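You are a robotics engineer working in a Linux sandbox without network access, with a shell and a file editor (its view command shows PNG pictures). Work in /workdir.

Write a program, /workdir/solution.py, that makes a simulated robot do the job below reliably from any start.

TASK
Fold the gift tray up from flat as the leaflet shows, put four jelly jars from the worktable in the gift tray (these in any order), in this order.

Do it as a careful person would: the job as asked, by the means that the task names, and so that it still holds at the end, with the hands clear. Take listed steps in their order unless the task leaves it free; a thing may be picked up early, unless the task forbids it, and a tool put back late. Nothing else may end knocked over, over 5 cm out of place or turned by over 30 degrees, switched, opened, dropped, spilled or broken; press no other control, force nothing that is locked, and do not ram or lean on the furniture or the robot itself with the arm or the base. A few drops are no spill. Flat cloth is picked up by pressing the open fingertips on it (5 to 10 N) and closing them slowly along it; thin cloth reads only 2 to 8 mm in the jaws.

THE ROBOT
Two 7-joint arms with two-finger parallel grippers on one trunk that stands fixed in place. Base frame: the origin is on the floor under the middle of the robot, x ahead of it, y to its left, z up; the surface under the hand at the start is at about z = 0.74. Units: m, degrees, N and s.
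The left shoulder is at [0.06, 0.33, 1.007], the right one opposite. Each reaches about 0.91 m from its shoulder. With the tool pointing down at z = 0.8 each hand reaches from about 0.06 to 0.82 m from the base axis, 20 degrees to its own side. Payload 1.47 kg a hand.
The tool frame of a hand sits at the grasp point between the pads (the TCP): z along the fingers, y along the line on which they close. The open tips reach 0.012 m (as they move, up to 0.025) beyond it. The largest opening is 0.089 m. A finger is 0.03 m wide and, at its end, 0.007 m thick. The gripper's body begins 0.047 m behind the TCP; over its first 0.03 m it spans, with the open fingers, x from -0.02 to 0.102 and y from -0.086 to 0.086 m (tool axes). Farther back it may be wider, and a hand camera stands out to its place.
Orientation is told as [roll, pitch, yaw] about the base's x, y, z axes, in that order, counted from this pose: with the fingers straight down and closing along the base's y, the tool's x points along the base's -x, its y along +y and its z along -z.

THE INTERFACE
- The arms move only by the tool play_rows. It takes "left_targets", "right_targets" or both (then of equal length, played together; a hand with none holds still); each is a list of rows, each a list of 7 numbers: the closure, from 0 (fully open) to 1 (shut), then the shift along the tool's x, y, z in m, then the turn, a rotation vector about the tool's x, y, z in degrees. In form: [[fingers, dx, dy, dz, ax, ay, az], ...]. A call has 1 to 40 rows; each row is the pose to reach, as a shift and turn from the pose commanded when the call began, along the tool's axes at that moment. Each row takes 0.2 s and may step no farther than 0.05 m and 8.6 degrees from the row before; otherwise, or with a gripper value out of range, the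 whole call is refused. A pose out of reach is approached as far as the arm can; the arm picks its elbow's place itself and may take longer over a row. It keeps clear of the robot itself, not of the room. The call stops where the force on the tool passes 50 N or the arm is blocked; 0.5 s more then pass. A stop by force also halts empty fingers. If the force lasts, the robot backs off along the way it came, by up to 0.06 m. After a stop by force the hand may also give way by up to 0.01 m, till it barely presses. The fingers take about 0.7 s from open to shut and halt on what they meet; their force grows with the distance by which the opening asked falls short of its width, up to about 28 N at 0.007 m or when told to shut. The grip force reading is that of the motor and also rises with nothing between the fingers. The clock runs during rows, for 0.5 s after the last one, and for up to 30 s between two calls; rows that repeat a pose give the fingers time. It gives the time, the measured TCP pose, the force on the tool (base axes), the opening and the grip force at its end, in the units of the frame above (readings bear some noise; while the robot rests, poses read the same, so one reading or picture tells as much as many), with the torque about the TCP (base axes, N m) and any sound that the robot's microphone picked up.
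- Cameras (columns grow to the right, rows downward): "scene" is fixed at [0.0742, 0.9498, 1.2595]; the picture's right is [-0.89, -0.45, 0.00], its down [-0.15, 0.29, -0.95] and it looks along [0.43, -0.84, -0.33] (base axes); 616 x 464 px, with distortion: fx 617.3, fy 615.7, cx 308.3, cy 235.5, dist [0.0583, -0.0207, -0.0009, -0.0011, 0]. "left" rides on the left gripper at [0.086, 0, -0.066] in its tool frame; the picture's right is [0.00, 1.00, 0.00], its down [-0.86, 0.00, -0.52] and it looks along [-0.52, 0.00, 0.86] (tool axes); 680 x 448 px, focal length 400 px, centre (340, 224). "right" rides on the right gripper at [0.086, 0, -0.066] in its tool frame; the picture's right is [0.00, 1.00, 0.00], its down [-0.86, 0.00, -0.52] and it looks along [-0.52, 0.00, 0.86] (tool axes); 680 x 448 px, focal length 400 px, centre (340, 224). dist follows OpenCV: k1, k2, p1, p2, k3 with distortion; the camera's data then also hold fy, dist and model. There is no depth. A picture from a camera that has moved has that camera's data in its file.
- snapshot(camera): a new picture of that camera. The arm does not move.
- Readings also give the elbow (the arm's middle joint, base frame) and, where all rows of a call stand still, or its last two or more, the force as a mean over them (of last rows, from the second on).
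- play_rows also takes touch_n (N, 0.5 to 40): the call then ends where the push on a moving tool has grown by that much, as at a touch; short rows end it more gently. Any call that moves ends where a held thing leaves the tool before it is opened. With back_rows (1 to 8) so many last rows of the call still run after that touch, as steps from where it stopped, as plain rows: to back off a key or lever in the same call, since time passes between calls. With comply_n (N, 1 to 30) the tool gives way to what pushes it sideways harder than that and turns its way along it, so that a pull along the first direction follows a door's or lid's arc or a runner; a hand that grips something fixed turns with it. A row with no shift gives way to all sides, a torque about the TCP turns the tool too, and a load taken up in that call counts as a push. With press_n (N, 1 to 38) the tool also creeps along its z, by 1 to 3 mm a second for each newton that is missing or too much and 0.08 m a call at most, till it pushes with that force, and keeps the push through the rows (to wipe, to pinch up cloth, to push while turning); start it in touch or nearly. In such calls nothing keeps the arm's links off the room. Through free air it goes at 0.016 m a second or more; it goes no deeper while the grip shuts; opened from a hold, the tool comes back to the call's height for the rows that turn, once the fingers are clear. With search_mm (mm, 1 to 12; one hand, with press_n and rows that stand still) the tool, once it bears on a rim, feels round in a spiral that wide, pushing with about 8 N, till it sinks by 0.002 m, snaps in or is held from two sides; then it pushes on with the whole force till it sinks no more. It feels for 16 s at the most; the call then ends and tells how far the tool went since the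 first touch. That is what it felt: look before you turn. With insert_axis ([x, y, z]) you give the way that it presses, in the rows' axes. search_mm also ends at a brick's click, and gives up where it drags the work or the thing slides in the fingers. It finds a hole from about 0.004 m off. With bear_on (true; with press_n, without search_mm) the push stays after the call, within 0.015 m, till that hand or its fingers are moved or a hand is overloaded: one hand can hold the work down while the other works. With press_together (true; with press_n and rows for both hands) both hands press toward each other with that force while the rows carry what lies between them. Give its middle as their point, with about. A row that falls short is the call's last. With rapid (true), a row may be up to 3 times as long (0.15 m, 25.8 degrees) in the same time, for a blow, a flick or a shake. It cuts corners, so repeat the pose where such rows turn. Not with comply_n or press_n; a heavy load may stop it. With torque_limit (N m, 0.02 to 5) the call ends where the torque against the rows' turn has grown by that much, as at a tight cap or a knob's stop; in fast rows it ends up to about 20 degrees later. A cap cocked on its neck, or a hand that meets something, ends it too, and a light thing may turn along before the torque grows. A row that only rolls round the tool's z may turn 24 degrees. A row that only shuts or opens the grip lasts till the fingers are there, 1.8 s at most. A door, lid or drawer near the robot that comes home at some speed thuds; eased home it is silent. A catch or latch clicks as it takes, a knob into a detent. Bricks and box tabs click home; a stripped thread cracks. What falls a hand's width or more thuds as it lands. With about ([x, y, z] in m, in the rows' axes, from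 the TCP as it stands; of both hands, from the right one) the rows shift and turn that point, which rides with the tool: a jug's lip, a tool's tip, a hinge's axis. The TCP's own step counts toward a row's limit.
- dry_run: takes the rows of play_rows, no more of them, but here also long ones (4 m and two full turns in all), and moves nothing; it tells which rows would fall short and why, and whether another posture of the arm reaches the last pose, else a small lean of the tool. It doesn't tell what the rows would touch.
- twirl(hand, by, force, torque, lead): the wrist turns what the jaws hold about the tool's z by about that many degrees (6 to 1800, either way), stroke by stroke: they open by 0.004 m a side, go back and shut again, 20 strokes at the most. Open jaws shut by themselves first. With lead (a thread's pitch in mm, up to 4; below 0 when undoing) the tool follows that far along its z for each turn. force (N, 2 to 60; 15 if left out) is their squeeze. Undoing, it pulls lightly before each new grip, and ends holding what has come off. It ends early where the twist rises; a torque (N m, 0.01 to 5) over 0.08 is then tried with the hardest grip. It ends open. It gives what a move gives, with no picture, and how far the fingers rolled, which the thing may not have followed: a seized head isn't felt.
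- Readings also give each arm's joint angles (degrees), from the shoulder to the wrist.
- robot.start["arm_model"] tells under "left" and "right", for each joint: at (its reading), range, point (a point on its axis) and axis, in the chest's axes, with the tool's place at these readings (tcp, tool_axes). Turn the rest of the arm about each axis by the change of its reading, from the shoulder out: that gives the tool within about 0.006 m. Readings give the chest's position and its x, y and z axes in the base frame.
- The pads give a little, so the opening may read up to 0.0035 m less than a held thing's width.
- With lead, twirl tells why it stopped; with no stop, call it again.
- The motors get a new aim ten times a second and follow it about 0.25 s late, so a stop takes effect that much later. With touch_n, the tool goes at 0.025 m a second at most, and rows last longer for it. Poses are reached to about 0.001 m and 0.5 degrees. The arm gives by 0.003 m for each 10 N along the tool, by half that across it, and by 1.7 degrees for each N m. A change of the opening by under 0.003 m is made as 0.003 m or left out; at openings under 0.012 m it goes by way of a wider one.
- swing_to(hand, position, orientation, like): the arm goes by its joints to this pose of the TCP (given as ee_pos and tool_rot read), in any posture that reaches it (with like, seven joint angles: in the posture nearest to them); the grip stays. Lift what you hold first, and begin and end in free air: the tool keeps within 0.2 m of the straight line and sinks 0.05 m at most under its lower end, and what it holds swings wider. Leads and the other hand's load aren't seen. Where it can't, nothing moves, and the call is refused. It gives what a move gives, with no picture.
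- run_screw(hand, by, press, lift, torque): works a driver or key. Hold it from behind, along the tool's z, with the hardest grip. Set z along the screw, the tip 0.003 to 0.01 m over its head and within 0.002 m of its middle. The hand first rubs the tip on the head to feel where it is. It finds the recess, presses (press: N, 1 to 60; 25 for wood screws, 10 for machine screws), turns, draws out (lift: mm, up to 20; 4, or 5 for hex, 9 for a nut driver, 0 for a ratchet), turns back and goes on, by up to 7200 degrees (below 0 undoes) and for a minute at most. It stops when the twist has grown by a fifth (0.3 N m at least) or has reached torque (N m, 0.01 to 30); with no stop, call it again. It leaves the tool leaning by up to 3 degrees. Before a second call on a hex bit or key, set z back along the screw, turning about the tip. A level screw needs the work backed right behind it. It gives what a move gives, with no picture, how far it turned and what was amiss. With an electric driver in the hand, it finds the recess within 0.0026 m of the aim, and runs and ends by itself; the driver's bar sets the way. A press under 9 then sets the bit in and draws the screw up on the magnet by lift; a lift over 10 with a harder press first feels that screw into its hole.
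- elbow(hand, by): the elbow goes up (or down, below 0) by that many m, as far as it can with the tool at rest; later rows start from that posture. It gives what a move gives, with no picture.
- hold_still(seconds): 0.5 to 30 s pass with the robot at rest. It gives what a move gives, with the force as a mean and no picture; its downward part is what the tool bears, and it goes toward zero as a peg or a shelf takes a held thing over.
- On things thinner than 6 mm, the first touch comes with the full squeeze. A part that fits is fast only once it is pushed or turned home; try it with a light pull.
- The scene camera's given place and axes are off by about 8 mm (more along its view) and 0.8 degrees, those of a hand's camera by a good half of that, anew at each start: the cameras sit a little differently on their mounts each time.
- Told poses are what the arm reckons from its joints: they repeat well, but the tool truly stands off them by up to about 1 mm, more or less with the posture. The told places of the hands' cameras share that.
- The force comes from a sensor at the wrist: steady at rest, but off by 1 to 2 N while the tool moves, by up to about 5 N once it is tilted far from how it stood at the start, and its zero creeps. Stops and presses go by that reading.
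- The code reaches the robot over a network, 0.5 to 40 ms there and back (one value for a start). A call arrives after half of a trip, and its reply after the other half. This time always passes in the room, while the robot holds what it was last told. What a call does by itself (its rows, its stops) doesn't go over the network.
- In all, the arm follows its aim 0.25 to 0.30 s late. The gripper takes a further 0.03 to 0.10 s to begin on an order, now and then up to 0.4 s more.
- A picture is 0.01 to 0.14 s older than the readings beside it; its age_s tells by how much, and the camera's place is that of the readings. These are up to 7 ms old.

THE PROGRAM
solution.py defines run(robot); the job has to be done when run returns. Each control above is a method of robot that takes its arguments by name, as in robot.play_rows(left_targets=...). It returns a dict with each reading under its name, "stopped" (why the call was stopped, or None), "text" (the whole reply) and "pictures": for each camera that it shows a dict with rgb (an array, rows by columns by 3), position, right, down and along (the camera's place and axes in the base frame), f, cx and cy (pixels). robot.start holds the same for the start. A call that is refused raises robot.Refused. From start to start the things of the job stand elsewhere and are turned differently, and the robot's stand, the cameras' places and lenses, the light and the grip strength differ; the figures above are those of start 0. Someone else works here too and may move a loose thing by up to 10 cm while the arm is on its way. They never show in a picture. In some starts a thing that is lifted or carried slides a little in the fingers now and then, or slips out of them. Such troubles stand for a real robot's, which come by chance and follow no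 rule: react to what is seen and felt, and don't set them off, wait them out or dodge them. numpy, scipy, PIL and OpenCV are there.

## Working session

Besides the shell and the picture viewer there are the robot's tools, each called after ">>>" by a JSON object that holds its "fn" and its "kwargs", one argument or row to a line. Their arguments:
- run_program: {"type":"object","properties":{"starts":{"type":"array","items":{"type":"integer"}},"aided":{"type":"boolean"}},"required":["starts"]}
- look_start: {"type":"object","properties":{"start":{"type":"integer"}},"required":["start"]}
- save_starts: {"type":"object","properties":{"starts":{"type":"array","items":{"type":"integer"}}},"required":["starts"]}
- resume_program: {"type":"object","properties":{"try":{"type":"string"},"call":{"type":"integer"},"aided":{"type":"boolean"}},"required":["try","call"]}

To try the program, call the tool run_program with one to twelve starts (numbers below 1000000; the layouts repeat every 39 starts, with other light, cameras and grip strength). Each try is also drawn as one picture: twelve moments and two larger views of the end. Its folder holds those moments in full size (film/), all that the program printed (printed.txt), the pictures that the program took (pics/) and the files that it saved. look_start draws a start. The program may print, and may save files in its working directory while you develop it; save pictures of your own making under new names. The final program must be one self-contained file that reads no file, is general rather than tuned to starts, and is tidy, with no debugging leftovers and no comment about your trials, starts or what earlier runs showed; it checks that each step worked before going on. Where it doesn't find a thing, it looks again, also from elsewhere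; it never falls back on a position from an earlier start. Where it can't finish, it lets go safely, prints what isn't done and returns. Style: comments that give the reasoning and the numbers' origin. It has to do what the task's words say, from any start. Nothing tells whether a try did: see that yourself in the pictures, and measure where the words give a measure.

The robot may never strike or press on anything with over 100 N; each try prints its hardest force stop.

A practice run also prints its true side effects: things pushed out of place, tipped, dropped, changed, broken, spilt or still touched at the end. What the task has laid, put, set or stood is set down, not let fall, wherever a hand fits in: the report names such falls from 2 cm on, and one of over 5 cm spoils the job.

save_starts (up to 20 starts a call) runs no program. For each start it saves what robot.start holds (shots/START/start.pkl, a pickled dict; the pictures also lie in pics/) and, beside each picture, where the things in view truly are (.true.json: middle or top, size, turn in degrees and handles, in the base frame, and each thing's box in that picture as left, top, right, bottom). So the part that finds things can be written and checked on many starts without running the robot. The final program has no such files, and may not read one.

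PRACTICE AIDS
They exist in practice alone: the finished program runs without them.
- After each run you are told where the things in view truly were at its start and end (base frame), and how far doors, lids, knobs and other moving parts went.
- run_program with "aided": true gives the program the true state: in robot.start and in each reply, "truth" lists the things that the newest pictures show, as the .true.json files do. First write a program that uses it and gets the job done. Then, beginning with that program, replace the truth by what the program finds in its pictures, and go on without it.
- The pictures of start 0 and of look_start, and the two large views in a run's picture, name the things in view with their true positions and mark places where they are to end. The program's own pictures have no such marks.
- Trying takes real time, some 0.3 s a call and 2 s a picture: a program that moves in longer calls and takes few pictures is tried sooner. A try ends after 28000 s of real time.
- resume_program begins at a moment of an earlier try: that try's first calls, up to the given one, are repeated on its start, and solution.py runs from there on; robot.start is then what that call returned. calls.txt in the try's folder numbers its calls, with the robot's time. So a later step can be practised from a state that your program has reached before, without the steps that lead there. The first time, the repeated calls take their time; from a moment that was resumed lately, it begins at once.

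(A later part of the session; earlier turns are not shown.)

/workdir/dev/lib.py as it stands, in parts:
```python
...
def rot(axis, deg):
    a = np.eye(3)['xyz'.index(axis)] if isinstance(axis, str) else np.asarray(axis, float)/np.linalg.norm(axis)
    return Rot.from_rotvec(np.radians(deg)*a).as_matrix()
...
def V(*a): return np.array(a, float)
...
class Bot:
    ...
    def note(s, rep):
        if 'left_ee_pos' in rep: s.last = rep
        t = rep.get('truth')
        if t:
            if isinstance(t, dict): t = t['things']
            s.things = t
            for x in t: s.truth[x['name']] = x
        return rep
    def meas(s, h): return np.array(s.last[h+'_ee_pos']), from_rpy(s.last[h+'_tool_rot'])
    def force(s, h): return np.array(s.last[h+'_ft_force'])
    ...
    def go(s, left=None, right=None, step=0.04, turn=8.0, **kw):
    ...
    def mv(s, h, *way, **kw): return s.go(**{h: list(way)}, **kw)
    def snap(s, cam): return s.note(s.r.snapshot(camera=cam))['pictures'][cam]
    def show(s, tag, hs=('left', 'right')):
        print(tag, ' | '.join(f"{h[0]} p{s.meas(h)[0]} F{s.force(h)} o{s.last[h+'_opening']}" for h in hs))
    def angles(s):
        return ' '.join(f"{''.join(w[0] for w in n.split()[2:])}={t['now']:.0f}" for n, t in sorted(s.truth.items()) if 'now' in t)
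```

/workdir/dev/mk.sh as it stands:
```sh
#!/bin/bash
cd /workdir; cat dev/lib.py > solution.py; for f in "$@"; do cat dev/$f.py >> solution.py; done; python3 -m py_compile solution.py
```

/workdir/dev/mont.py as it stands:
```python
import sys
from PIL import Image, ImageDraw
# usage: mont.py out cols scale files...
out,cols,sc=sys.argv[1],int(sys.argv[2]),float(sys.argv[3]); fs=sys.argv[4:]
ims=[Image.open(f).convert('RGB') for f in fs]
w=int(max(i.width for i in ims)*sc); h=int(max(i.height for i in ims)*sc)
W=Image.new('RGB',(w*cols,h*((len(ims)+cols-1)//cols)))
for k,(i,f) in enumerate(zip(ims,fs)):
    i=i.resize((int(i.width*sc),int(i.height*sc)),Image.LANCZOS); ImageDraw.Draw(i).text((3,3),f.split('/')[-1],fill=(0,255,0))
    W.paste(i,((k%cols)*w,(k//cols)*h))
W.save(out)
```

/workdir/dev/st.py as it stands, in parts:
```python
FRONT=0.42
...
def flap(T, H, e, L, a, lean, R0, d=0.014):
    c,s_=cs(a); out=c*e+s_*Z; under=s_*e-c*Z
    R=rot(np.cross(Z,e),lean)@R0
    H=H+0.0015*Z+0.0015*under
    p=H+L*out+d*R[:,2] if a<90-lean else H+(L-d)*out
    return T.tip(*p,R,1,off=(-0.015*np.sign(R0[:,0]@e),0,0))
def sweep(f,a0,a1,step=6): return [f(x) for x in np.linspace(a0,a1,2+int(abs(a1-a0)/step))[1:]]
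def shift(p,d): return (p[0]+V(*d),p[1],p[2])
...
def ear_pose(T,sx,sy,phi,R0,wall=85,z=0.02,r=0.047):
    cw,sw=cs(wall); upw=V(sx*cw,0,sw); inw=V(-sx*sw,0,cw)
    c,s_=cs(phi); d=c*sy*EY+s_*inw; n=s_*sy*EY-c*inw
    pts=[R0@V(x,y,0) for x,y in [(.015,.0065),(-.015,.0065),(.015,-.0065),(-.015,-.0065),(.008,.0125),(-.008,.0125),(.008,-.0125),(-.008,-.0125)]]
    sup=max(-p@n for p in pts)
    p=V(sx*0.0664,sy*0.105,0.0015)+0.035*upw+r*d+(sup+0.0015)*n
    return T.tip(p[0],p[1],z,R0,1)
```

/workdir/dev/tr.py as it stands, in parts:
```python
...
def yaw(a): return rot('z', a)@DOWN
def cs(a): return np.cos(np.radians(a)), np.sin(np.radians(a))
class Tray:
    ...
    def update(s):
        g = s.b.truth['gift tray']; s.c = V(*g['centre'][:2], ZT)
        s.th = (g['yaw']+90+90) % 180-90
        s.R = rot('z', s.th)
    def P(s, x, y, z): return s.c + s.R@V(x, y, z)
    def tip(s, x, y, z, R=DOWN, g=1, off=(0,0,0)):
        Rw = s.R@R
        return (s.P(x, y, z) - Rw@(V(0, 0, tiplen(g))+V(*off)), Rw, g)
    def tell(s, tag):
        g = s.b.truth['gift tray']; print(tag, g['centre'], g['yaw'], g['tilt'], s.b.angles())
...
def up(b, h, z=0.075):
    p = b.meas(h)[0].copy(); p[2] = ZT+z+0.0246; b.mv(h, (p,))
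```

>>> {"fn": "resume_program", "kwargs": {
  "try": "016_start0",
  "call": 57,
  "aided": true
}}

```text
start 0: the program ran to its end; ended at 211 s after 52 calls; force stops 0; side effects: gift is still touched; picture: runs/017_start0/film.png
truly, at the start (base frame, m): gift tray middle [0.564, -0.047, 0.741], turned -91.0 degrees; jelly jar middle [0.733, 0.012, 0.768], turned -73.0 degrees; gift tray inside top [0.568, -0.047, 0.743], turned -91.0 degrees; jelly jar middle [0.806, -0.077, 0.768], turned -88.0 degrees; jelly jar middle [0.769, -0.182, 0.768], turned -62.0 degrees; jelly jar middle [0.72, -0.071, 0.768], turned -85.0 degrees; gift tray right front ear middle [0.47, -0.18, 0.741], turned to 0.0 degrees (shut 90.0, open 0.0); gift tray left front ear middle [0.474, 0.089, 0.741], turned to 0.0 degrees (shut 90.0, open 0.0); gift tray left wall top middle [0.567, 0.118, 0.741], turned to 0.0 degrees (shut 90.0, open 0.0); gift tray left outer wall middle [0.566, 0.088, 0.741], turned to 0.0 degrees (shut 90.0, open 0.0); gift tray right wall top middle [0.562, -0.212, 0.741], turned to 0.0 degrees (shut 90.0, open 0.0); gift tray left inner wall middle [0.567, 0.147, 0.741], turned to 0.0 degrees (shut 90.0, open 0.0); gift tray right inner wall middle [0.561, -0.241, 0.741], turned to 0.0 degrees (shut 90.0, open 0.0); gift tray right outer wall middle [0.562, -0.182, 0.741], turned to 0.0 degrees (shut 90.0, open 0.0); gift tray front wall middle [0.471, -0.046, 0.741], turned to 0.0 degrees (shut 90.0, open 0.0); gift tray left back ear middle [0.658, 0.086, 0.741], turned to 0.0 degrees (shut 90.0, open 0.0)
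truly, at the end (base frame, m): gift tray middle [0.467, 0.0, 0.741], turned -90.0 degrees; jelly jar middle [0.733, 0.012, 0.768], turned -73.0 degrees; gift tray inside top [0.471, 0.0, 0.743], turned -90.0 degrees; jelly jar middle [0.806, -0.077, 0.768], turned -88.0 degrees; jelly jar middle [0.769, -0.182, 0.768], turned -62.0 degrees; jelly jar middle [0.72, -0.071, 0.768], turned -85.0 degrees; gift tray left outer wall middle [0.467, 0.135, 0.742], turned to 0.0 degrees (shut 90.0, open 0.0); gift tray right front ear middle [0.422, -0.103, 0.773], turned to 93.1 degrees (shut 90.0, open 0.0); gift tray left front ear middle [0.394, 0.135, 0.766], turned to -1.3 degrees (shut 90.0, open 0.0); gift tray left back ear middle [0.541, 0.135, 0.766], turned to -1.0 degrees (shut 90.0, open 0.0); gift tray left wall top middle [0.467, 0.165, 0.742], turned to -0.0 degrees (shut 90.0, open 0.0); gift tray front wall middle [0.394, 0.0, 0.767], turned to 76.0 degrees (shut 90.0, open 0.0); gift tray back wall middle [0.54, 0.0, 0.767], turned to 74.5 degrees (shut 90.0, open 0.0); gift tray right back ear middle [0.511, -0.103, 0.774], turned to 93.6 degrees (shut 90.0, open 0.0); gift tray right outer wall middle [0.466, -0.135, 0.742], turned to 0.0 degrees (shut 90.0, open 0.0); gift tray right wall top middle [0.466, -0.165, 0.742], turned to -0.0 degrees (shut 90.0, open 0.0)
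truly, parts that move: gift tray right front ear turns from 90 (shut) to 0 (open) degrees: 0 at the start, -1.7 to 155.9 on the way, 93.1 at the end; gift tray left front ear turns from 90 (shut) to 0 (open) degrees: 0 at the start, -1.7 to 0 on the way, -1.3 at the end; gift tray left wall top turns from 90 (shut) to 0 (open) degrees: 0 at the start, 0 to 0 on the way, -0 at the end; gift tray left outer wall turns from 90 (shut) to 0 (open) degrees: 0 at the start, 0 to 3.7 on the way, 0 at the end; gift tray right wall top turns from 90 (shut) to 0 (open) degrees: 0 at the start, 0 to 0 on the way, -0 at the end; gift tray left inner wall turns from 90 (shut) to 0 (open) degrees: 0 at the start, 0 to 0 on the way, -0 at the end; gift tray right inner wall turns from 90 (shut) to 0 (open) degrees: 0 at the start, 0 to 0 on the way, -0 at the end; gift tray right outer wall turns from 90 (shut) to 0 (open) degrees: 0 at the start, 0 to 1.9 on the way, 0 at the end
fe=-1 liw=-0 low=0 lwt=-0 rbe=0 rfe=-1 riw=-0 row=0 rwt=-0
140 [ 2.7 -2.   5.1] [0.467, 0.001, 0.741] -90.0 bw=134 fw=80 lbe=-0 lfe=-1 liw=-0 low=0 lwt=-0 rbe=-0 rfe=-1 riw=-0 row=0 rwt=-0
held [ 2.6 -1.2  3.8] [0.466, 0.001, 0.741] -90.0 bw=135 fw=80 lbe=-1 lfe=-1 liw=-0 low=0 lwt=-0 rbe=-1 rfe=-1 riw=-0 row=0 rwt=-0
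rest [-0.1  0.3 -0.1] [0.466, 0.001, 0.741] -90.0 bw=80 fw=80 lbe=-1 lfe=-1 liw=-0 low=0 lwt=-0 rbe=-1 rfe=-1 riw=-0 row=0 rwt=-0
30 [ 1.  -0.4  0.4] [0.466, 0.001, 0.741] -90.0 bw=89 fw=80 lbe=-1 lfe=-1 liw=-0 low=0 lwt=-0 rbe=24 rfe=-1 riw=-0 row=0 rwt=-0
60 [ 0.5 -0.6 -0.3] [0.466, 0.001, 0.741] -90.0 bw=89 fw=80 lbe=-1 lfe=-1 liw=-0 low=0 lwt=-0 rbe=58 rfe=-1 riw=-0 row=0 rwt=-0
90 [ 0.2 -0.8  0. ] [0.466, 0.001, 0.741] -90.0 bw=88 fw=80 lbe=-1 lfe=-1 liw=-0 low=0 lwt=-0 rbe=92 rfe=-1 riw=-0 row=0 rwt=-0
120 [-0.4 -0.7  0.2] [0.466, 0.001, 0.741] -90.0 bw=82 fw=80 lbe=-1 lfe=-1 liw=-0 low=0 lwt=-0 rbe=122 rfe=-1 riw=-0 row=0 rwt=-0
140 [-0.3 -0.5  0.3] [0.466, 0.001, 0.741] -90.0 bw=77 fw=80 lbe=-1 lfe=-1 liw=-0 low=0 lwt=-0 rbe=143 rfe=-1 riw=-0 row=0 rwt=-0
155 [-0.6 -0.5 -0.1] [0.466, 0.001, 0.741] -90.0 bw=75 fw=80 lbe=-1 lfe=-1 liw=-0 low=0 lwt=-0 rbe=157 rfe=-1 riw=-0 row=0 rwt=-0
held [-0.5 -0.1 -0.1] [0.466, 0.0, 0.741] -90.0 bw=74 fw=80 lbe=-1 lfe=-1 liw=-0 low=0 lwt=-0 rbe=156 rfe=-1 riw=-0 row=0 rwt=-0
rest [ 0.   0.  -0.4] [0.467, 0.0, 0.741] -90.0 bw=74 fw=80 lbe=-1 lfe=-1 liw=-0 low=0 lwt=-0 rbe=94 rfe=-1 riw=-0 row=0 rwt=-0
30 [-0.9 -0.1 -0.4] [0.467, 0.0, 0.741] -90.0 bw=74 fw=88 lbe=-1 lfe=-1 liw=-0 low=0 lwt=-0 rbe=94 rfe=26 riw=-0 row=0 rwt=-0
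60 [-0.5 -0.4  0.1] [0.467, 0.0, 0.741] -90.0 bw=74 fw=90 lbe=-1 lfe=-1 liw=-0 low=0 lwt=-0 rbe=94 rfe=57 riw=-0 row=0 rwt=-0
90 [-0.6 -0.9  0. ] [0.467, 0.0, 0.741] -90.0 bw=74 fw=88 lbe=-1 lfe=-1 liw=-0 low=0 lwt=-0 rbe=94 rfe=90 riw=-0 row=0 rwt=-0
120 [-0.2 -0.8 -0.1] [0.467, 0.0, 0.741] -90.0 bw=74 fw=83 lbe=-1 lfe=-1 liw=-0 low=0 lwt=-0 rbe=94 rfe=121 riw=-0 row=0 rwt=-0
140 [ 0.3 -0.5 -0.3] [0.467, 0.0, 0.741] -90.0 bw=74 fw=79 lbe=-1 lfe=-1 liw=-0 low=0 lwt=-0 rbe=94 rfe=142 riw=-0 row=0 rwt=-0
155 [ 0.3 -0.6 -0.4] [0.467, 0.0, 0.741] -90.0 bw=74 fw=76 lbe=-1 lfe=-1 liw=-0 low=0 lwt=-0 rbe=94 rfe=156 riw=-0 row=0 rwt=-0
held [ 0.2 -0.8 -0.1] [0.467, 0.0, 0.741] -90.0 bw=74 fw=76 lbe=-1 lfe=-1 liw=-0 low=0 lwt=-0 rbe=94 rfe=156 riw=-0 row=0 rwt=-0
rest [ 0.   0.5 -0.4] [0.467, 0.0, 0.741] -90.0 bw=74 fw=76 lbe=-1 lfe=-1 liw=-0 low=0 lwt=-0 rbe=94 rfe=93 riw=-0 row=0 rwt=-0
```

```bash
cd /workdir; tail -5 runs/017_start0/calls.txt; ls runs/017_start0/pics | grep png | tr '\n' ' '; python3 dev/mont.py dev/m0.png 2 1 $(ls runs/017_start0/pics/*right.png | tail -4)
```

```text
105 207.5 s hold_still
106 210.3 s play_rows
107 211.2 s play_rows
108 211.2 s snapshot
109 211.2 s snapshot
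070_scene.png 076_right.png 079_right.png 081_right.png 083_right.png 088_scene.png 091_right.png 093_right.png 095_right.png 097_right.png 100_right.png 102_right.png 107_scene.png 108_right.png 111_right.png 113_right.png 115_right.png 117_right.png 119_right.png 122_right.png 127_scene.png 128_right.png 
```

View /workdir/dev/m0.png

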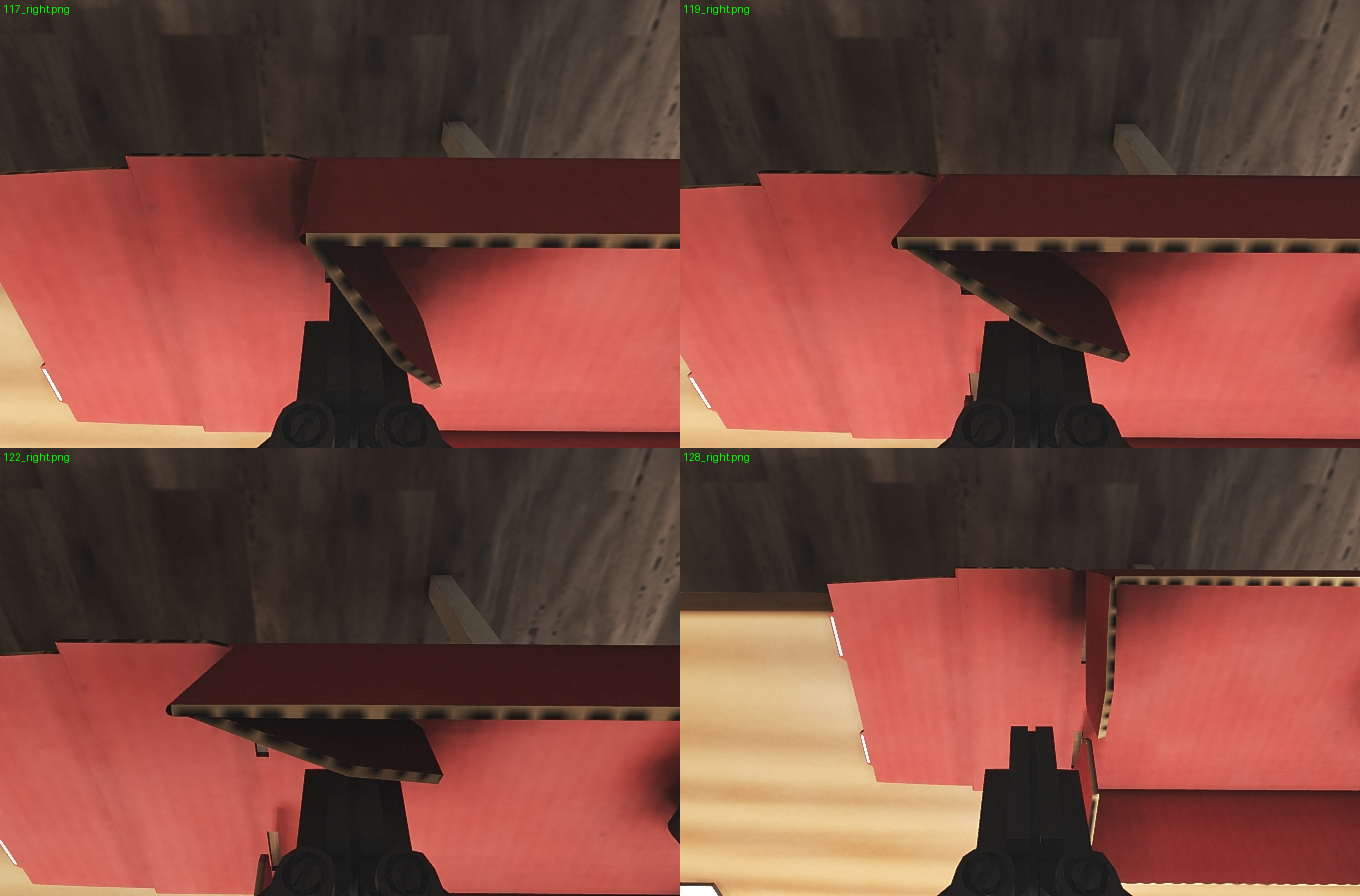

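```bash
cd /workdir; cat >> dev/st.py <<'EOF'
def elog(b,tag,h,s='r'):
    g=b.truth['gift tray']; A=dict(x.split('=') for x in b.angles().split())
    print(tag, b.force(h), g['centre'][:2], g['yaw'], ' '.join(f'{k}={A.get(k)}' for k in ('fw','bw',s+'fe',s+'be',s+'ow',s+'wt',s+'iw')), b.last.get('sound') or '')
EOF
cat > dev/e10.py <<'EOF'
def run(robot):
    b = Bot(robot); b.snap('scene'); T = Tray(b); R0=yaw(-90)
    b.mv('right',(T.P(-0.05,-0.25,0.12),R0))
    b.mv('left',(b.cmd['left'][0]+V(-0.016,0,0),),(None,),step=0.004,press_n=30,bear_on=True); b.snap('scene'); T.update(); T.tell('slid')
    xs=FRONT-T.c[0]-0.018
    f=lambda a: flap(T,V(xs*np.clip((50-a)/30,0,1),-0.1082,0),-EY,0.109,a,max(0,45-a*0.45),R0)
    p=f(-4); b.mv('right',shift(p,(0,-0.015,0.08)),shift(p,(0,-0.015,0)),p); last=-4
    for a in (10,20,40,60,80,90,100,110,120,130,140):
        b.mv('right',*sweep(f,last,a,4)); last=a; b.snap('right'); elog(b,a,'right')
    b.snap('scene')
EOF
dev/mk.sh tr st e10
```

```text
(no output)
```

>>> {"fn": "resume_program", "kwargs": {
  "try": "017_start0",
  "call": 107,
  "aided": true
}}

```text
start 0: the program ran to its end; ended at 234 s after 28 calls; force stops 1, the hardest at 50 N; side effects: gift is still touched; gift right inner is still touched; picture: runs/018_start0/film.png
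truly, at the start (base frame, m): gift tray middle [0.564, -0.047, 0.741], turned -91.0 degrees; jelly jar middle [0.733, 0.012, 0.768], turned -73.0 degrees; gift tray inside top [0.568, -0.047, 0.743], turned -91.0 degrees; jelly jar middle [0.806, -0.077, 0.768], turned -88.0 degrees; jelly jar middle [0.769, -0.182, 0.768], turned -62.0 degrees; jelly jar middle [0.72, -0.071, 0.768], turned -85.0 degrees; gift tray right front ear middle [0.47, -0.18, 0.741], turned to 0.0 degrees (shut 90.0, open 0.0); gift tray left front ear middle [0.474, 0.089, 0.741], turned to 0.0 degrees (shut 90.0, open 0.0); gift tray left wall top middle [0.567, 0.118, 0.741], turned to 0.0 degrees (shut 90.0, open 0.0); gift tray left outer wall middle [0.566, 0.088, 0.741], turned to 0.0 degrees (shut 90.0, open 0.0); gift tray right wall top middle [0.562, -0.212, 0.741], turned to 0.0 degrees (shut 90.0, open 0.0); gift tray left inner wall middle [0.567, 0.147, 0.741], turned to 0.0 degrees (shut 90.0, open 0.0); gift tray right inner wall middle [0.561, -0.241, 0.741], turned to 0.0 degrees (shut 90.0, open 0.0); gift tray right outer wall middle [0.562, -0.182, 0.741], turned to 0.0 degrees (shut 90.0, open 0.0); gift tray front wall middle [0.471, -0.046, 0.741], turned to 0.0 degrees (shut 90.0, open 0.0); gift tray left back ear middle [0.658, 0.086, 0.741], turned to 0.0 degrees (shut 90.0, open 0.0)
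truly, at the end (base frame, m): gift tray middle [0.477, 0.049, 0.741], turned -78.0 degrees; jelly jar middle [0.733, 0.012, 0.768], turned -73.0 degrees; gift tray inside top [0.481, 0.05, 0.743], turned -78.0 degrees; jelly jar middle [0.806, -0.077, 0.768], turned -88.0 degrees; jelly jar middle [0.769, -0.182, 0.768], turned -62.0 degrees; jelly jar middle [0.72, -0.071, 0.768], turned -85.0 degrees; gift tray right inner wall middle [0.492, -0.028, 0.818], turned to 12.0 degrees (shut 90.0, open 0.0); gift tray right wall top middle [0.496, -0.047, 0.797], turned to 22.7 degrees (shut 90.0, open 0.0); gift tray right front ear middle [0.442, -0.045, 0.772], turned to 133.4 degrees (shut 90.0, open 0.0); gift tray front wall middle [0.404, 0.034, 0.767], turned to 73.8 degrees (shut 90.0, open 0.0); gift tray right outer wall middle [0.498, -0.053, 0.768], turned to 99.2 degrees (shut 90.0, open 0.0); gift tray back wall middle [0.55, 0.064, 0.767], turned to 72.8 degrees (shut 90.0, open 0.0); gift tray left outer wall middle [0.45, 0.181, 0.742], turned to 0.3 degrees (shut 90.0, open 0.0); gift tray right back ear middle [0.545, -0.025, 0.772], turned to 129.9 degrees (shut 90.0, open 0.0); gift tray left front ear middle [0.377, 0.166, 0.766], turned to -1.3 degrees (shut 90.0, open 0.0); gift tray left back ear middle [0.523, 0.196, 0.766], turned to -1.0 degrees (shut 90.0, open 0.0)
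truly, parts that move: gift tray right front ear turns from 90 (shut) to 0 (open) degrees: 0 at the start, -1.4 to 155.9 on the way, 133.4 at the end; gift tray left front ear turns from 90 (shut) to 0 (open) degrees: 0 at the start, -1.4 to 0 on the way, -1.3 at the end; gift tray left wall top turns from 90 (shut) to 0 (open) degrees: 0 at the start, 0 to 0 on the way, 0 at the end; gift tray left outer wall turns from 90 (shut) to 0 (open) degrees: 0 at the start, 0 to 1.9 on the way, 0.3 at the end; gift tray right wall top turns from 90 (shut) to 0 (open) degrees: 0 at the start, 0 to 22.7 on the way, 22.7 at the end; gift tray left inner wall turns from 90 (shut) to 0 (open) degrees: 0 at the start, 0 to 0 on the way, -0 at the end; gift tray right inner wall turns from 90 (shut) to 0 (open) degrees: 0 at the start, 0 to 12 on the way, 12 at the end; gift tray right outer wall turns from 90 (shut) to 0 (open) degrees: 0 at the start, 0 to 99.2 on the way, 99.2 at the end
slid [0.46, 0.001, 0.741] -90.0 0 bw=74 fw=76 lbe=-1 lfe=-1 liw=-0 low=0 lwt=-0 rfe=93 riw=-0 row=0 rwt=-0
  stop: row 9 (right hand): the force on the tool passed its limit at 50
10 [ 0.  -0.8 -0.4] [0.458, 0.001] -90.0 fw=76 bw=74 rfe=93 rbe=None row=6 rwt=3 riw=3 
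20 [-0.5 -1.6 -0.8] [0.458, 0.002] -90.0 fw=76 bw=74 rfe=93 rbe=None row=11 rwt=7 riw=6 
40 [-0.4 -1.6 -0.5] [0.468, 0.006] -83.0 fw=76 bw=74 rfe=93 rbe=None row=27 rwt=9 riw=8 
60 [-0.4 -1.2 -0.8] [0.474, 0.01] -79.0 fw=76 bw=74 rfe=93 rbe=None row=48 rwt=9 riw=8 
80 [-0.4 -1.4 -0.5] [0.475, 0.011] -78.0 fw=76 bw=74 rfe=93 rbe=None row=72 rwt=7 riw=6 
90 [-0.1 -1.1 -0.4] [0.475, 0.012] -78.0 fw=76 bw=74 rfe=93 rbe=None row=82 rwt=6 riw=6 
100 [-0.1 -1.2 -0.3] [0.476, 0.012] -77.0 fw=76 bw=74 rfe=96 rbe=None row=92 rwt=7 riw=6 
110 [ 0.1 -0.8 -0.1] [0.474, 0.039] -79.0 fw=76 bw=74 rfe=94 rbe=94 row=88 rwt=3 riw=3 
120 [-0.1 -6.6  3.6] [0.475, 0.043] -79.0 fw=76 bw=74 rfe=98 rbe=98 row=92 rwt=6 riw=5 
130 [ -1.2 -15.1  10.9] [0.476, 0.047] -79.0 fw=76 bw=74 rfe=114 rbe=111 row=96 rwt=12 riw=10 
  SHORT right [ 0.0053 -0.0051  0.0101] t: 233.6
140 [ -2.1 -22.1  17.3] [0.477, 0.049] -78.0 fw=74 bw=73 rfe=133 rbe=130 row=99 rwt=23 riw=12
```

View /workdir/runs/018_start0/film.png

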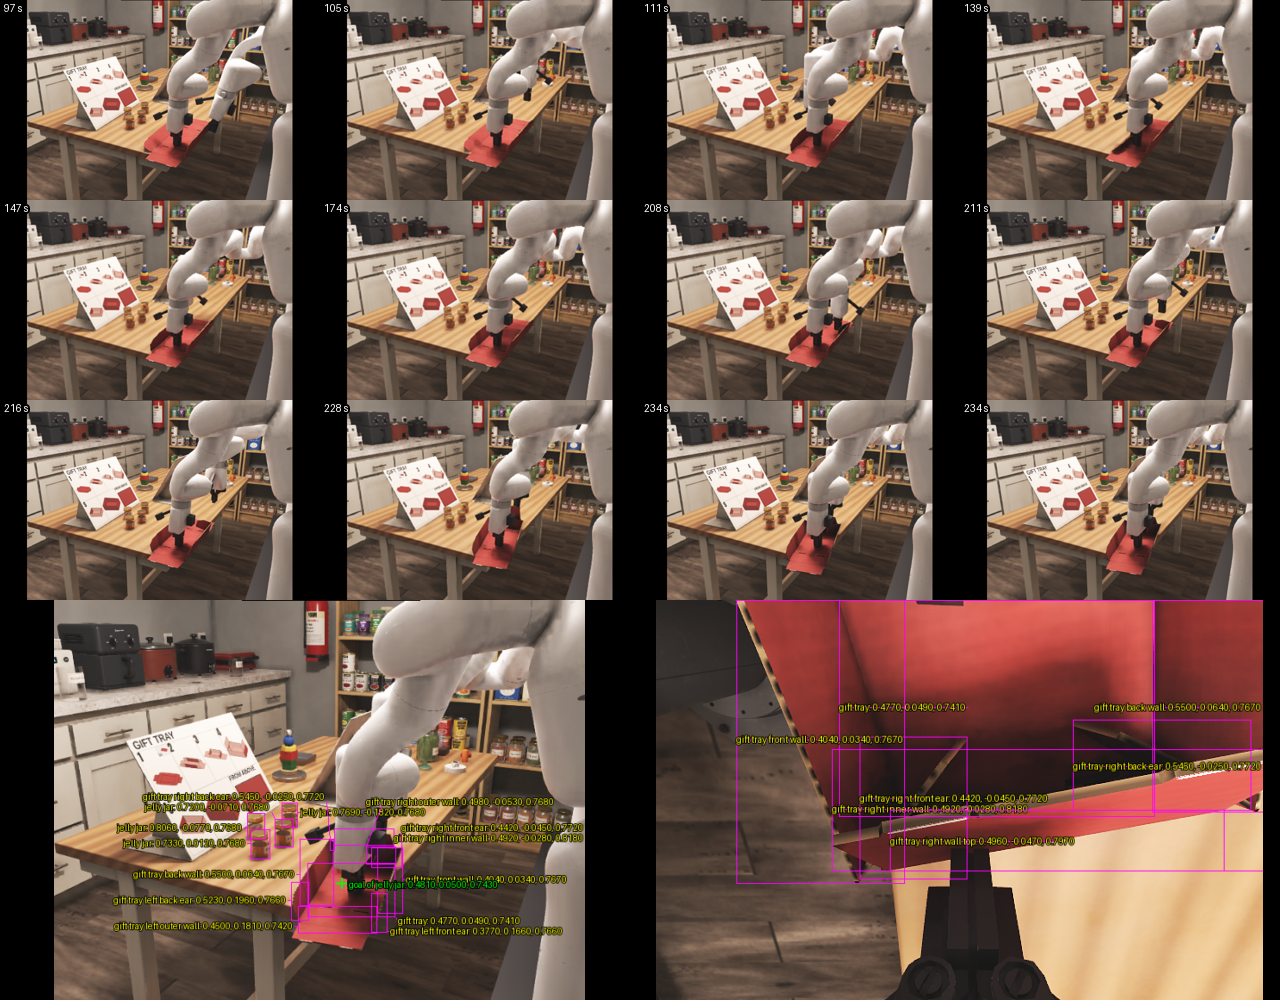

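```bash
cd /workdir; cat >> dev/st.py <<'EOF'
def pad(T,x,sy,u,z,lean,o,R0,which=1,d=0.0):
    """tip edge of the outer (which=1) / inner (-1) pad face at (x, sy*u, z); d = how far up the pad"""
    e=sy*EY; R=rot(np.cross(Z,e),lean)@R0; g=1-o/OPEN
    return T.tip(x,sy*u,z,R,g,off=(0,which*o/2*np.sign(R0[:,1]@e),-d))
def raise_end(T,sy,xs,a,R0):
    lean=np.interp(a,[0,90],[50,25]); x=xs*np.clip((45-a)/25,0,1); c,s_=cs(a)
    if a<=92:
        k=np.clip((a-(90-lean)+3)/6,0,1); L=0.109-0.012*k
        return pad(T,x,sy,0.1082+L*c+0.0015*s_,0.0015+L*s_-0.0015*c,lean,0.07,R0,d=0.012*(1-k))
    return pad(T,x,sy,0.1063+0.044*c+0.0015*s_,0.0546+0.044*s_-0.0015*c,lean,0.07,R0)
EOF
cat > dev/e11.py <<'EOF'
def run(robot):
    b = Bot(robot); b.snap('scene'); T = Tray(b); R0=yaw(0); sy=-1
    b.mv('right',(T.P(-0.05,-0.22,0.12),R0,0.2))
    p=b.cmd['left'][0]
    b.mv('left',(p+V(-0.022,0,0),),(None,),(None,),(p+V(-0.017,0,0),),(None,),step=0.004,press_n=30,bear_on=True); b.snap('scene'); T.update(); T.tell('slid'); b.show('')
    xs=FRONT-T.c[0]-0.025
    f=lambda a: raise_end(T,sy,xs,a,R0)
    p=f(-3); b.mv('right',shift(p,(0,-0.015,0.08)),shift(p,(0,-0.015,0)),p); last=-3
    for a in (10,20,45,70,92,110,130,150,170,190):
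        b.mv('right',*sweep(f,last,a,4)); last=a; b.snap('right'); elog(b,a,'right')
    b.note(robot.hold_still(seconds=15)); elog(b,'held','right')
    b.mv('right',*sweep(f,last,92,6)); p=f(92); b.mv('right',shift(p,(0,-0.05,0.02)))
    b.snap('scene'); b.snap('right'); elog(b,'rest','right')
EOF
dev/mk.sh tr st e11
```

```text
(no output)
```

>>> {"fn": "resume_program", "kwargs": {
  "try": "017_start0",
  "call": 107,
  "aided": true
}}

```text
start 0: the program ran to its end; ended at 257 s after 30 calls; force stops 0; side effects: gift is still touched; picture: runs/019_start0/film.png
truly, at the start (base frame, m): gift tray middle [0.564, -0.047, 0.741], turned -91.0 degrees; jelly jar middle [0.733, 0.012, 0.768], turned -73.0 degrees; gift tray inside top [0.568, -0.047, 0.743], turned -91.0 degrees; jelly jar middle [0.806, -0.077, 0.768], turned -88.0 degrees; jelly jar middle [0.769, -0.182, 0.768], turned -62.0 degrees; jelly jar middle [0.72, -0.071, 0.768], turned -85.0 degrees; gift tray right front ear middle [0.47, -0.18, 0.741], turned to 0.0 degrees (shut 90.0, open 0.0); gift tray left front ear middle [0.474, 0.089, 0.741], turned to 0.0 degrees (shut 90.0, open 0.0); gift tray left wall top middle [0.567, 0.118, 0.741], turned to 0.0 degrees (shut 90.0, open 0.0); gift tray left outer wall middle [0.566, 0.088, 0.741], turned to 0.0 degrees (shut 90.0, open 0.0); gift tray right wall top middle [0.562, -0.212, 0.741], turned to 0.0 degrees (shut 90.0, open 0.0); gift tray left inner wall middle [0.567, 0.147, 0.741], turned to 0.0 degrees (shut 90.0, open 0.0); gift tray right inner wall middle [0.561, -0.241, 0.741], turned to 0.0 degrees (shut 90.0, open 0.0); gift tray right outer wall middle [0.562, -0.182, 0.741], turned to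 0.0 degrees (shut 90.0, open 0.0); gift tray front wall middle [0.471, -0.046, 0.741], turned to 0.0 degrees (shut 90.0, open 0.0); gift tray left back ear middle [0.658, 0.086, 0.741], turned to 0.0 degrees (shut 90.0, open 0.0)
truly, at the end (base frame, m): gift tray middle [0.454, 0.002, 0.741], turned -90.0 degrees; jelly jar middle [0.733, 0.012, 0.768], turned -73.0 degrees; gift tray inside top [0.458, 0.002, 0.743], turned -90.0 degrees; jelly jar middle [0.806, -0.077, 0.768], turned -88.0 degrees; jelly jar middle [0.769, -0.182, 0.768], turned -62.0 degrees; jelly jar middle [0.72, -0.071, 0.768], turned -85.0 degrees; gift tray left outer wall middle [0.453, 0.137, 0.742], turned to 0.1 degrees (shut 90.0, open 0.0); gift tray right inner wall middle [0.454, -0.135, 0.818], turned to 10.9 degrees (shut 90.0, open 0.0); gift tray left front ear middle [0.379, 0.136, 0.766], turned to -1.3 degrees (shut 90.0, open 0.0); gift tray left wall top middle [0.452, 0.166, 0.742], turned to -0.0 degrees (shut 90.0, open 0.0); gift tray left back ear middle [0.526, 0.137, 0.766], turned to -1.0 degrees (shut 90.0, open 0.0); gift tray front wall middle [0.38, 0.001, 0.767], turned to 75.2 degrees (shut 90.0, open 0.0); gift tray right wall top middle [0.454, -0.137, 0.789], turned to 29.9 degrees (shut 90.0, open 0.0); gift tray back wall middle [0.527, 0.002, 0.767], turned to 75.6 degrees (shut 90.0, open 0.0); gift tray left inner wall middle [0.452, 0.196, 0.742], turned to -0.0 degrees (shut 90.0, open 0.0); gift tray right outer wall middle [0.454, -0.122, 0.763], turned to 55.1 degrees (shut 90.0, open 0.0)
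truly, parts that move: gift tray right front ear turns from 90 (shut) to 0 (open) degrees: 0 at the start, 0 to 118.4 on the way, 93.1 at the end; gift tray left front ear turns from 90 (shut) to 0 (open) degrees: 0 at the start, -1.3 to 0 on the way, -1.3 at the end; gift tray left wall top turns from 90 (shut) to 0 (open) degrees: 0 at the start, 0 to 0 on the way, -0 at the end; gift tray left outer wall turns from 90 (shut) to 0 (open) degrees: 0 at the start, 0 to 0.1 on the way, 0.1 at the end; gift tray right wall top turns from 90 (shut) to 0 (open) degrees: 0 at the start, 0 to 55.7 on the way, 29.9 at the end; gift tray left inner wall turns from 90 (shut) to 0 (open) degrees: 0 at the start, 0 to 0 on the way, -0 at the end; gift tray right inner wall turns from 90 (shut) to 0 (open) degrees: 0 at the start, 0 to 23.8 on the way, 10.9 at the end; gift tray right outer wall turns from 90 (shut) to 0 (open) degrees: 0 at the start, 0 to 96.2 on the way, 55.1 at the end
slid [0.455, 0.001, 0.741] -90.0 0 bw=74 fw=76 lbe=-1 lfe=-1 liw=-0 low=0 lwt=-0 rbe=94 rfe=93 riw=-0 row=0 rwt=-0
 l p[0.4533 0.0717 0.767 ] F[ 5.3  1.4 32.2] o0.0 | r p[ 0.4176 -0.2199  0.8602] F[ 0.1 -0.2 -0.1] o0.0712
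10 [ 0.6 -0.3 -0.7] [0.454, 0.001] -90.0 fw=76 bw=74 rfe=93 rbe=94 row=7 rwt=4 riw=3 
20 [ 0.6 -0.1 -1.4] [0.454, 0.001] -90.0 fw=76 bw=74 rfe=93 rbe=94 row=13 rwt=8 riw=7 
45 [ 0.6 -1.2 -0.7] [0.454, 0.001] -90.0 fw=76 bw=74 rfe=93 rbe=94 row=37 rwt=8 riw=7 
70 [ 0.5 -0.8 -0.7] [0.454, 0.001] -90.0 fw=76 bw=74 rfe=93 rbe=94 row=63 rwt=8 riw=7 
92 [ 0.  -1.   0.2] [0.454, 0.001] -90.0 fw=76 bw=74 rfe=93 rbe=94 row=85 rwt=7 riw=6 
110 [ 0.8 -1.5  0.6] [0.454, 0.001] -90.0 fw=76 bw=74 rfe=99 rbe=94 row=92 rwt=8 riw=6 
130 [-0.1 -1.7  2.8] [0.454, 0.001] -90.0 fw=76 bw=74 rfe=112 rbe=94 row=95 rwt=17 riw=13 
150 [-0.1 -1.2  2.5] [0.454, 0.001] -90.0 fw=76 bw=74 rfe=114 rbe=94 row=95 rwt=38 riw=13 
170 [-1.2 -3.5  5.3] [0.454, 0.001] -90.0 fw=75 bw=75 rfe=118 rbe=94 row=96 rwt=56 riw=15 
190 [ 0.  -4.2  5. ] [0.454, 0.001] -90.0 fw=75 bw=76 rfe=117 rbe=94 row=96 rwt=53 riw=24 
held [ 0.6 -2.6  4.6] [0.454, 0.002] -90.0 fw=75 bw=76 rfe=118 rbe=94 row=96 rwt=55 riw=24 
rest [-0.1  0.  -0.1] [0.454, 0.002] -90.0 fw=75 bw=76 rfe=93 rbe=94 row=55 rwt=30 riw=11
```

```bash
cd /workdir; tail -9 runs/019_start0/calls.txt; python3 dev/mont.py dev/m0.png 3 0.66 $(ls runs/019_start0/pics/*right.png | tail -9)
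```

```text
129 234.1 s play_rows
130 234.1 s snapshot
131 235.9 s play_rows
132 235.9 s snapshot
133 251.4 s hold_still
134 255.4 s play_rows
135 257.1 s play_rows
136 257.1 s snapshot
137 257.1 s snapshot
```

View /workdir/dev/m0.png

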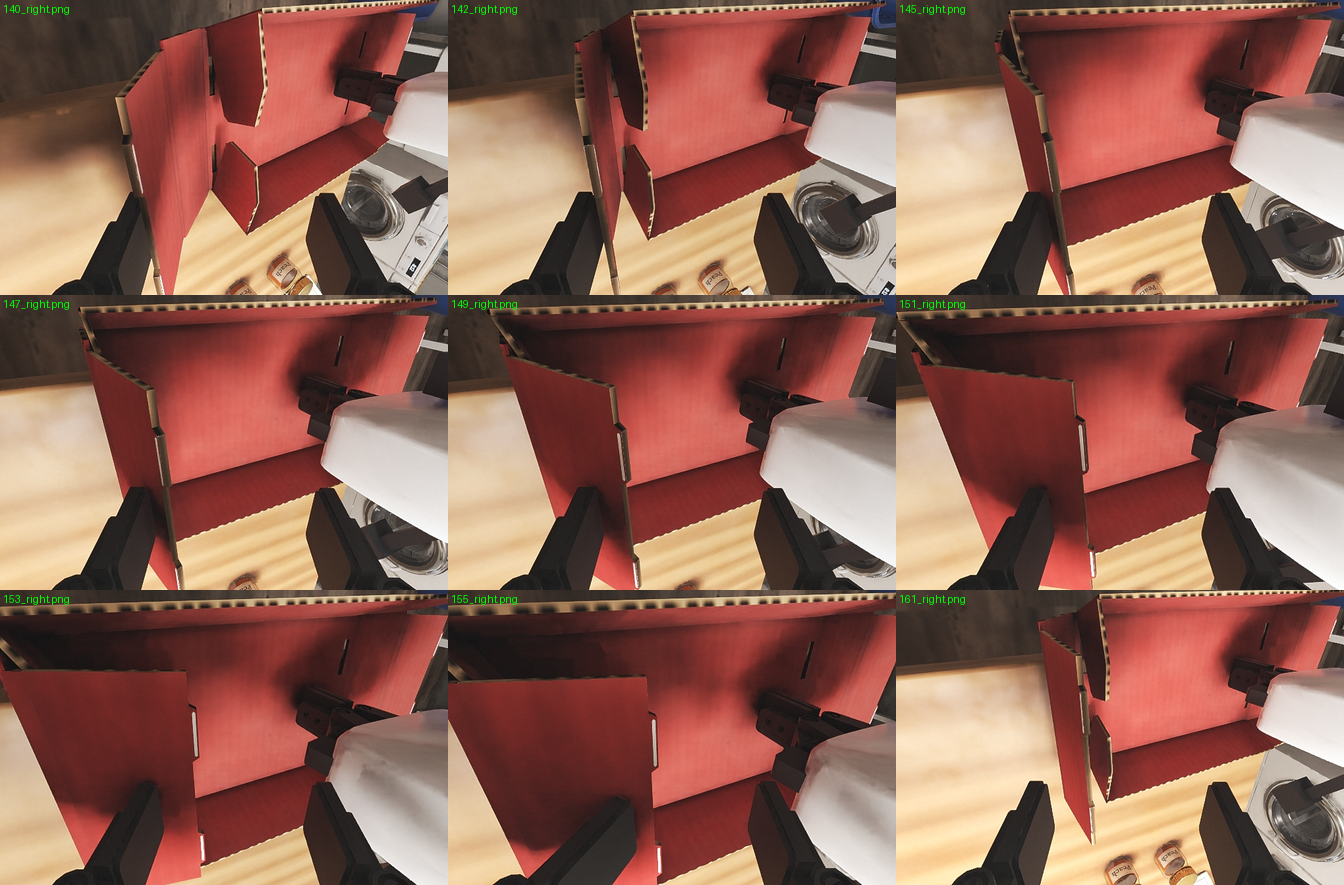

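```bash
cd /workdir; cat > dev/e12.py <<'EOF'
def run(robot):
    b = Bot(robot); b.snap('scene'); T = Tray(b); R0=yaw(0); sy=-1
    def upper(u,z,lean,o): return pad(T,0,sy,u,z,lean,o,R0,which=-1)
    def lower(u,z,lean,o): return pad(T,0,sy,u,z,lean,o,R0,which=1)
    b.mv('right',upper(0.165,0.088,45,0.055))
    def do(tag,*ps):
        b.mv('right',*ps,step=0.008,turn=4); b.snap('right'); elog(b,tag,'right'); print('    ',b.last['right_opening'],b.last['right_finger_force'],[k for k in b.last if 'sound' in k], 'click' in b.last['text'])
    do('a',upper(0.125,0.088,45,0.055),upper(0.10,0.089,45,0.055))
    do('b',upper(0.086,0.084,45,0.055),upper(0.075,0.074,45,0.055))
    do('c',lower(0.114,0.036,34,0.051))
    do('d',lower(0.114,0.036,22,0.047))
    do('e',lower(0.114,0.036,10,0.043))
    do('f',lower(0.114,0.034,0,0.040))
    do('g',lower(0.113,0.024,0,0.036))
    do('h',lower(0.112,0.016,0,0.030))
    do('i',lower(0.111,0.015,0,0.022))
    do('j',lower(0.1105,0.015,0,0.015))
    do('k',lower(0.110,0.015,0,0.009),(None,))
    do('l',(None,None,1),(None,))
    print(b.last['text'])
    do('open',(None,None,0.7),(None,)); up(b,'right',0.09); b.snap('right'); b.snap('scene'); elog(b,'rest','right')
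EOF
dev/mk.sh tr st e12
```

```text
(no output)
```

>>> {"fn": "resume_program", "kwargs": {
  "try": "019_start0",
  "call": 135,
  "aided": true
}}

```text
start 0: the program ran to its end; ended at 279 s after 31 calls; force stops 0; side effects: gift is still touched; picture: runs/020_start0/film.png
truly, at the start (base frame, m): gift tray middle [0.564, -0.047, 0.741], turned -91.0 degrees; jelly jar middle [0.733, 0.012, 0.768], turned -73.0 degrees; gift tray inside top [0.568, -0.047, 0.743], turned -91.0 degrees; jelly jar middle [0.806, -0.077, 0.768], turned -88.0 degrees; jelly jar middle [0.769, -0.182, 0.768], turned -62.0 degrees; jelly jar middle [0.72, -0.071, 0.768], turned -85.0 degrees; gift tray right front ear middle [0.47, -0.18, 0.741], turned to 0.0 degrees (shut 90.0, open 0.0); gift tray left front ear middle [0.474, 0.089, 0.741], turned to 0.0 degrees (shut 90.0, open 0.0); gift tray left wall top middle [0.567, 0.118, 0.741], turned to 0.0 degrees (shut 90.0, open 0.0); gift tray left outer wall middle [0.566, 0.088, 0.741], turned to 0.0 degrees (shut 90.0, open 0.0); gift tray right wall top middle [0.562, -0.212, 0.741], turned to 0.0 degrees (shut 90.0, open 0.0); gift tray left inner wall middle [0.567, 0.147, 0.741], turned to 0.0 degrees (shut 90.0, open 0.0); gift tray right inner wall middle [0.561, -0.241, 0.741], turned to 0.0 degrees (shut 90.0, open 0.0); gift tray right outer wall middle [0.562, -0.182, 0.741], turned to 0.0 degrees (shut 90.0, open 0.0); gift tray front wall middle [0.471, -0.046, 0.741], turned to 0.0 degrees (shut 90.0, open 0.0); gift tray left back ear middle [0.658, 0.086, 0.741], turned to 0.0 degrees (shut 90.0, open 0.0)
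truly, at the end (base frame, m): gift tray middle [0.45, -0.009, 0.741], turned -90.0 degrees; jelly jar middle [0.733, 0.012, 0.768], turned -73.0 degrees; gift tray inside top [0.454, -0.009, 0.743], turned -90.0 degrees; jelly jar middle [0.806, -0.077, 0.768], turned -88.0 degrees; jelly jar middle [0.769, -0.182, 0.768], turned -62.0 degrees; jelly jar middle [0.72, -0.071, 0.768], turned -85.0 degrees; gift tray right inner wall middle [0.45, -0.125, 0.803], turned to 68.3 degrees (shut 90.0, open 0.0); gift tray right wall top middle [0.449, -0.148, 0.789], turned to 30.5 degrees (shut 90.0, open 0.0); gift tray left outer wall middle [0.451, 0.126, 0.742], turned to 0.4 degrees (shut 90.0, open 0.0); gift tray right outer wall middle [0.45, -0.133, 0.764], turned to 55.5 degrees (shut 90.0, open 0.0); gift tray right front ear middle [0.408, -0.115, 0.771], turned to 88.0 degrees (shut 90.0, open 0.0); gift tray left front ear middle [0.38, 0.126, 0.766], turned to -1.3 degrees (shut 90.0, open 0.0); gift tray left wall top middle [0.451, 0.155, 0.742], turned to -0.0 degrees (shut 90.0, open 0.0); gift tray left back ear middle [0.522, 0.125, 0.766], turned to -1.0 degrees (shut 90.0, open 0.0); gift tray front wall middle [0.379, -0.009, 0.768], turned to 80.6 degrees (shut 90.0, open 0.0); gift tray back wall middle [0.521, -0.01, 0.768], turned to 80.3 degrees (shut 90.0, open 0.0)
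truly, parts that move: gift tray right front ear turns from 90 (shut) to 0 (open) degrees: 0 at the start, 0 to 118.4 on the way, 88 at the end; gift tray left front ear turns from 90 (shut) to 0 (open) degrees: 0 at the start, -1.3 to 0 on the way, -1.3 at the end; gift tray left wall top turns from 90 (shut) to 0 (open) degrees: 0 at the start, 0 to 0 on the way, -0 at the end; gift tray left outer wall turns from 90 (shut) to 0 (open) degrees: 0 at the start, 0 to 0.5 on the way, 0.4 at the end; gift tray right wall top turns from 90 (shut) to 0 (open) degrees: 0 at the start, 0 to 57.8 on the way, 30.5 at the end; gift tray left inner wall turns from 90 (shut) to 0 (open) degrees: 0 at the start, 0 to 0 on the way, -0 at the end; gift tray right inner wall turns from 90 (shut) to 0 (open) degrees: 0 at the start, 0 to 120.9 on the way, 68.3 at the end; gift tray right outer wall turns from 90 (shut) to 0 (open) degrees: 0 at the start, 0 to 96.2 on the way, 55.5 at the end
=16 
     0.0552 0.7 [] False
c [-0.7 -0.6  4.1] [0.453, 0.002] -90.0 fw=76 bw=76 rfe=101 rbe=94 row=93 rwt=49 riw=24 
     0.052 1.3 [] False
d [-1.6 -1.5  5.9] [0.453, 0.002] -90.0 fw=76 bw=76 rfe=100 rbe=94 row=93 rwt=44 riw=49 
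     0.0475 2.1 [] False
e [-1.3  0.5  7.1] [0.453, 0.002] -90.0 fw=76 bw=76 rfe=94 rbe=94 row=92 rwt=30 riw=82 
     0.0437 2.1 [] False
f [-2.4  0.3 11. ] [0.453, 0.002] -90.0 fw=76 bw=76 rfe=90 rbe=94 row=89 rwt=28 riw=93 
     0.0424 5.3 [] False
  SHORT right [0.     0.0039 0.0124] t: 270.0
g [-3.9 -1.5 22.2] [0.453, 0.002] -90.0 fw=77 bw=77 rfe=92 rbe=94 row=90 rwt=27 riw=102 
     0.0408 12.9 [] False
  SHORT right [0.0002 0.0075 0.0065] t: 271.2
h [-1.6 14.7 27.1] [0.453, 0.002] -90.0 fw=78 bw=78 rfe=89 rbe=94 row=89 rwt=30 riw=106 
     0.0496 23.5 [] False
i [-0.3 23.5 14.3] [0.452, -0.007] -90.0 fw=79 bw=79 rfe=89 rbe=94 row=89 rwt=34 riw=109 
     0.0548 20.5 [] False
  SHORT right [-0.0018  0.0045 -0.0065] t: 273.4
j [-0.6 24.9 13.9] [0.452, -0.008] -90.0 fw=80 bw=80 rfe=89 rbe=94 row=89 rwt=37 riw=111 
     0.052 21.0 [] False
k [-6.2 21.4 17.9] [0.451, -0.01] -90.0 fw=81 bw=81 rfe=90 rbe=94 row=90 rwt=48 riw=114 
     0.0391 22.3 [] False
l [-6.5  5.9 19.4] [0.451, -0.01] -90.0 fw=82 bw=82 rfe=90 rbe=94 row=90 rwt=58 riw=121 
     0.0211 20.4 [] False
t: 276.2
left_ee_pos: [0.4495, 0.0627, 0.767]
left_tool_rot: [1.8, 1.5, 176.8]
left_ft_force: [2.7, -11.9, 28.9]
left_mean force: [2.7, -11.99, 28.91]
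left_still pressing with: 30
left_wrist_torque: [-0.31, 0.34, 0.17]
left_opening: 0.0
left_finger_force: 21.6
left_joint angles: [26.7, 19.6, 7.3, 130.0, -3.4, 28.5, 33.3]
left_elbow: [0.1881, 0.258, 1.2661]
right_ee_pos: [0.4525, -0.1105, 0.7804]
right_tool_rot: [-0.7, 0.3, -0.2]
right_ft_force: [-6.5, 5.9, 19.4]
right_mean force: [-6.95, 16.64, 19.72]
right_wrist_torque: [-0.14, 0.02, 0.48]
right_opening: 0.0211
right_finger_force: 20.4
right_joint angles: [-45.6, 69.5, 84.5, 125.8, -75.8, 74.6, -102.7]
right_elbow: [0.2899, -0.4907, 1.105]
right joints allow a turn about the tool's z of: [320.0, -70.0]
chest position: [-0.0007, -0.0, 1.0071]
chest axes: [[1.0, -0.0001, 0.0008], [0.0001, 1.0, 0.0], [-0.0008, 0.0, 1.0]]
  SHORT right [-0.0004 -0.0106 -0.0027] t: 278.4
open [0.5 1.  1. ] [0.451, -0.01] -90.0 fw=83 bw=83 rfe=90 rbe=94 row=90 rwt=52 riw=116 
     0.0264 0.9 [] False
  SHORT right [ 0.0019 -0.0056 -0.0095] t: 279.3
rest [ 0.1 -0.2 -0.4] [0.45, -0.009] -90.0 fw=81 bw=80 rfe=88 rbe=94 row=56 rwt=30 riw=68
```

```bash
cd /workdir
cat > dev/e13.py <<'EOF'
def run(robot):
    b = Bot(robot); b.snap('scene'); T = Tray(b); R0=yaw(180); sx=-1
    f=lambda a: flap(T,V(sx*0.0664,-0.06,0),sx*EX,0.0535,a,0,R0)
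    last=135
    for a in (140,145,150,155,160,165):
        b.mv('right',*sweep(f,last,a,2),(None,),(None,),step=0.002,press_n=1) if 0 else b.go(right=[f(a),(None,),(None,)],rapid=False); last=a; b.snap('right'); elog(b,a,'right'); print(b.meas('right')[0]-f(a)[0])
        if b.truth['gift tray front wall']['now']>146: break
    b.note(robot.hold_still(seconds=25)); elog(b,'held','right')
    b.mv('right',*sweep(f,last,65)); up(b,'right',0.09); b.snap('scene'); b.snap('right'); T.update(); elog(b,'rest','right')
    f=lambda a: ear_pose(T,sx,-1,a,R0,wall=87)
    p=f(-45); b.mv('right',shift(p,(0,0,0.06)),p); last=-45
    for a in (0,60,120,152):
        b.mv('right',*sweep(f,last,a,8)); last=a; b.snap('right'); elog(b,a,'right')
    b.note(robot.hold_still(seconds=20)); elog(b,'held','right')
    b.mv('right',*sweep(f,last,75,8)); up(b,'right',0.08); b.snap('scene'); b.snap('right'); T.update(); elog(b,'rest','right')
EOF
dev/mk.sh tr st e13
```

```text
(no output)
```

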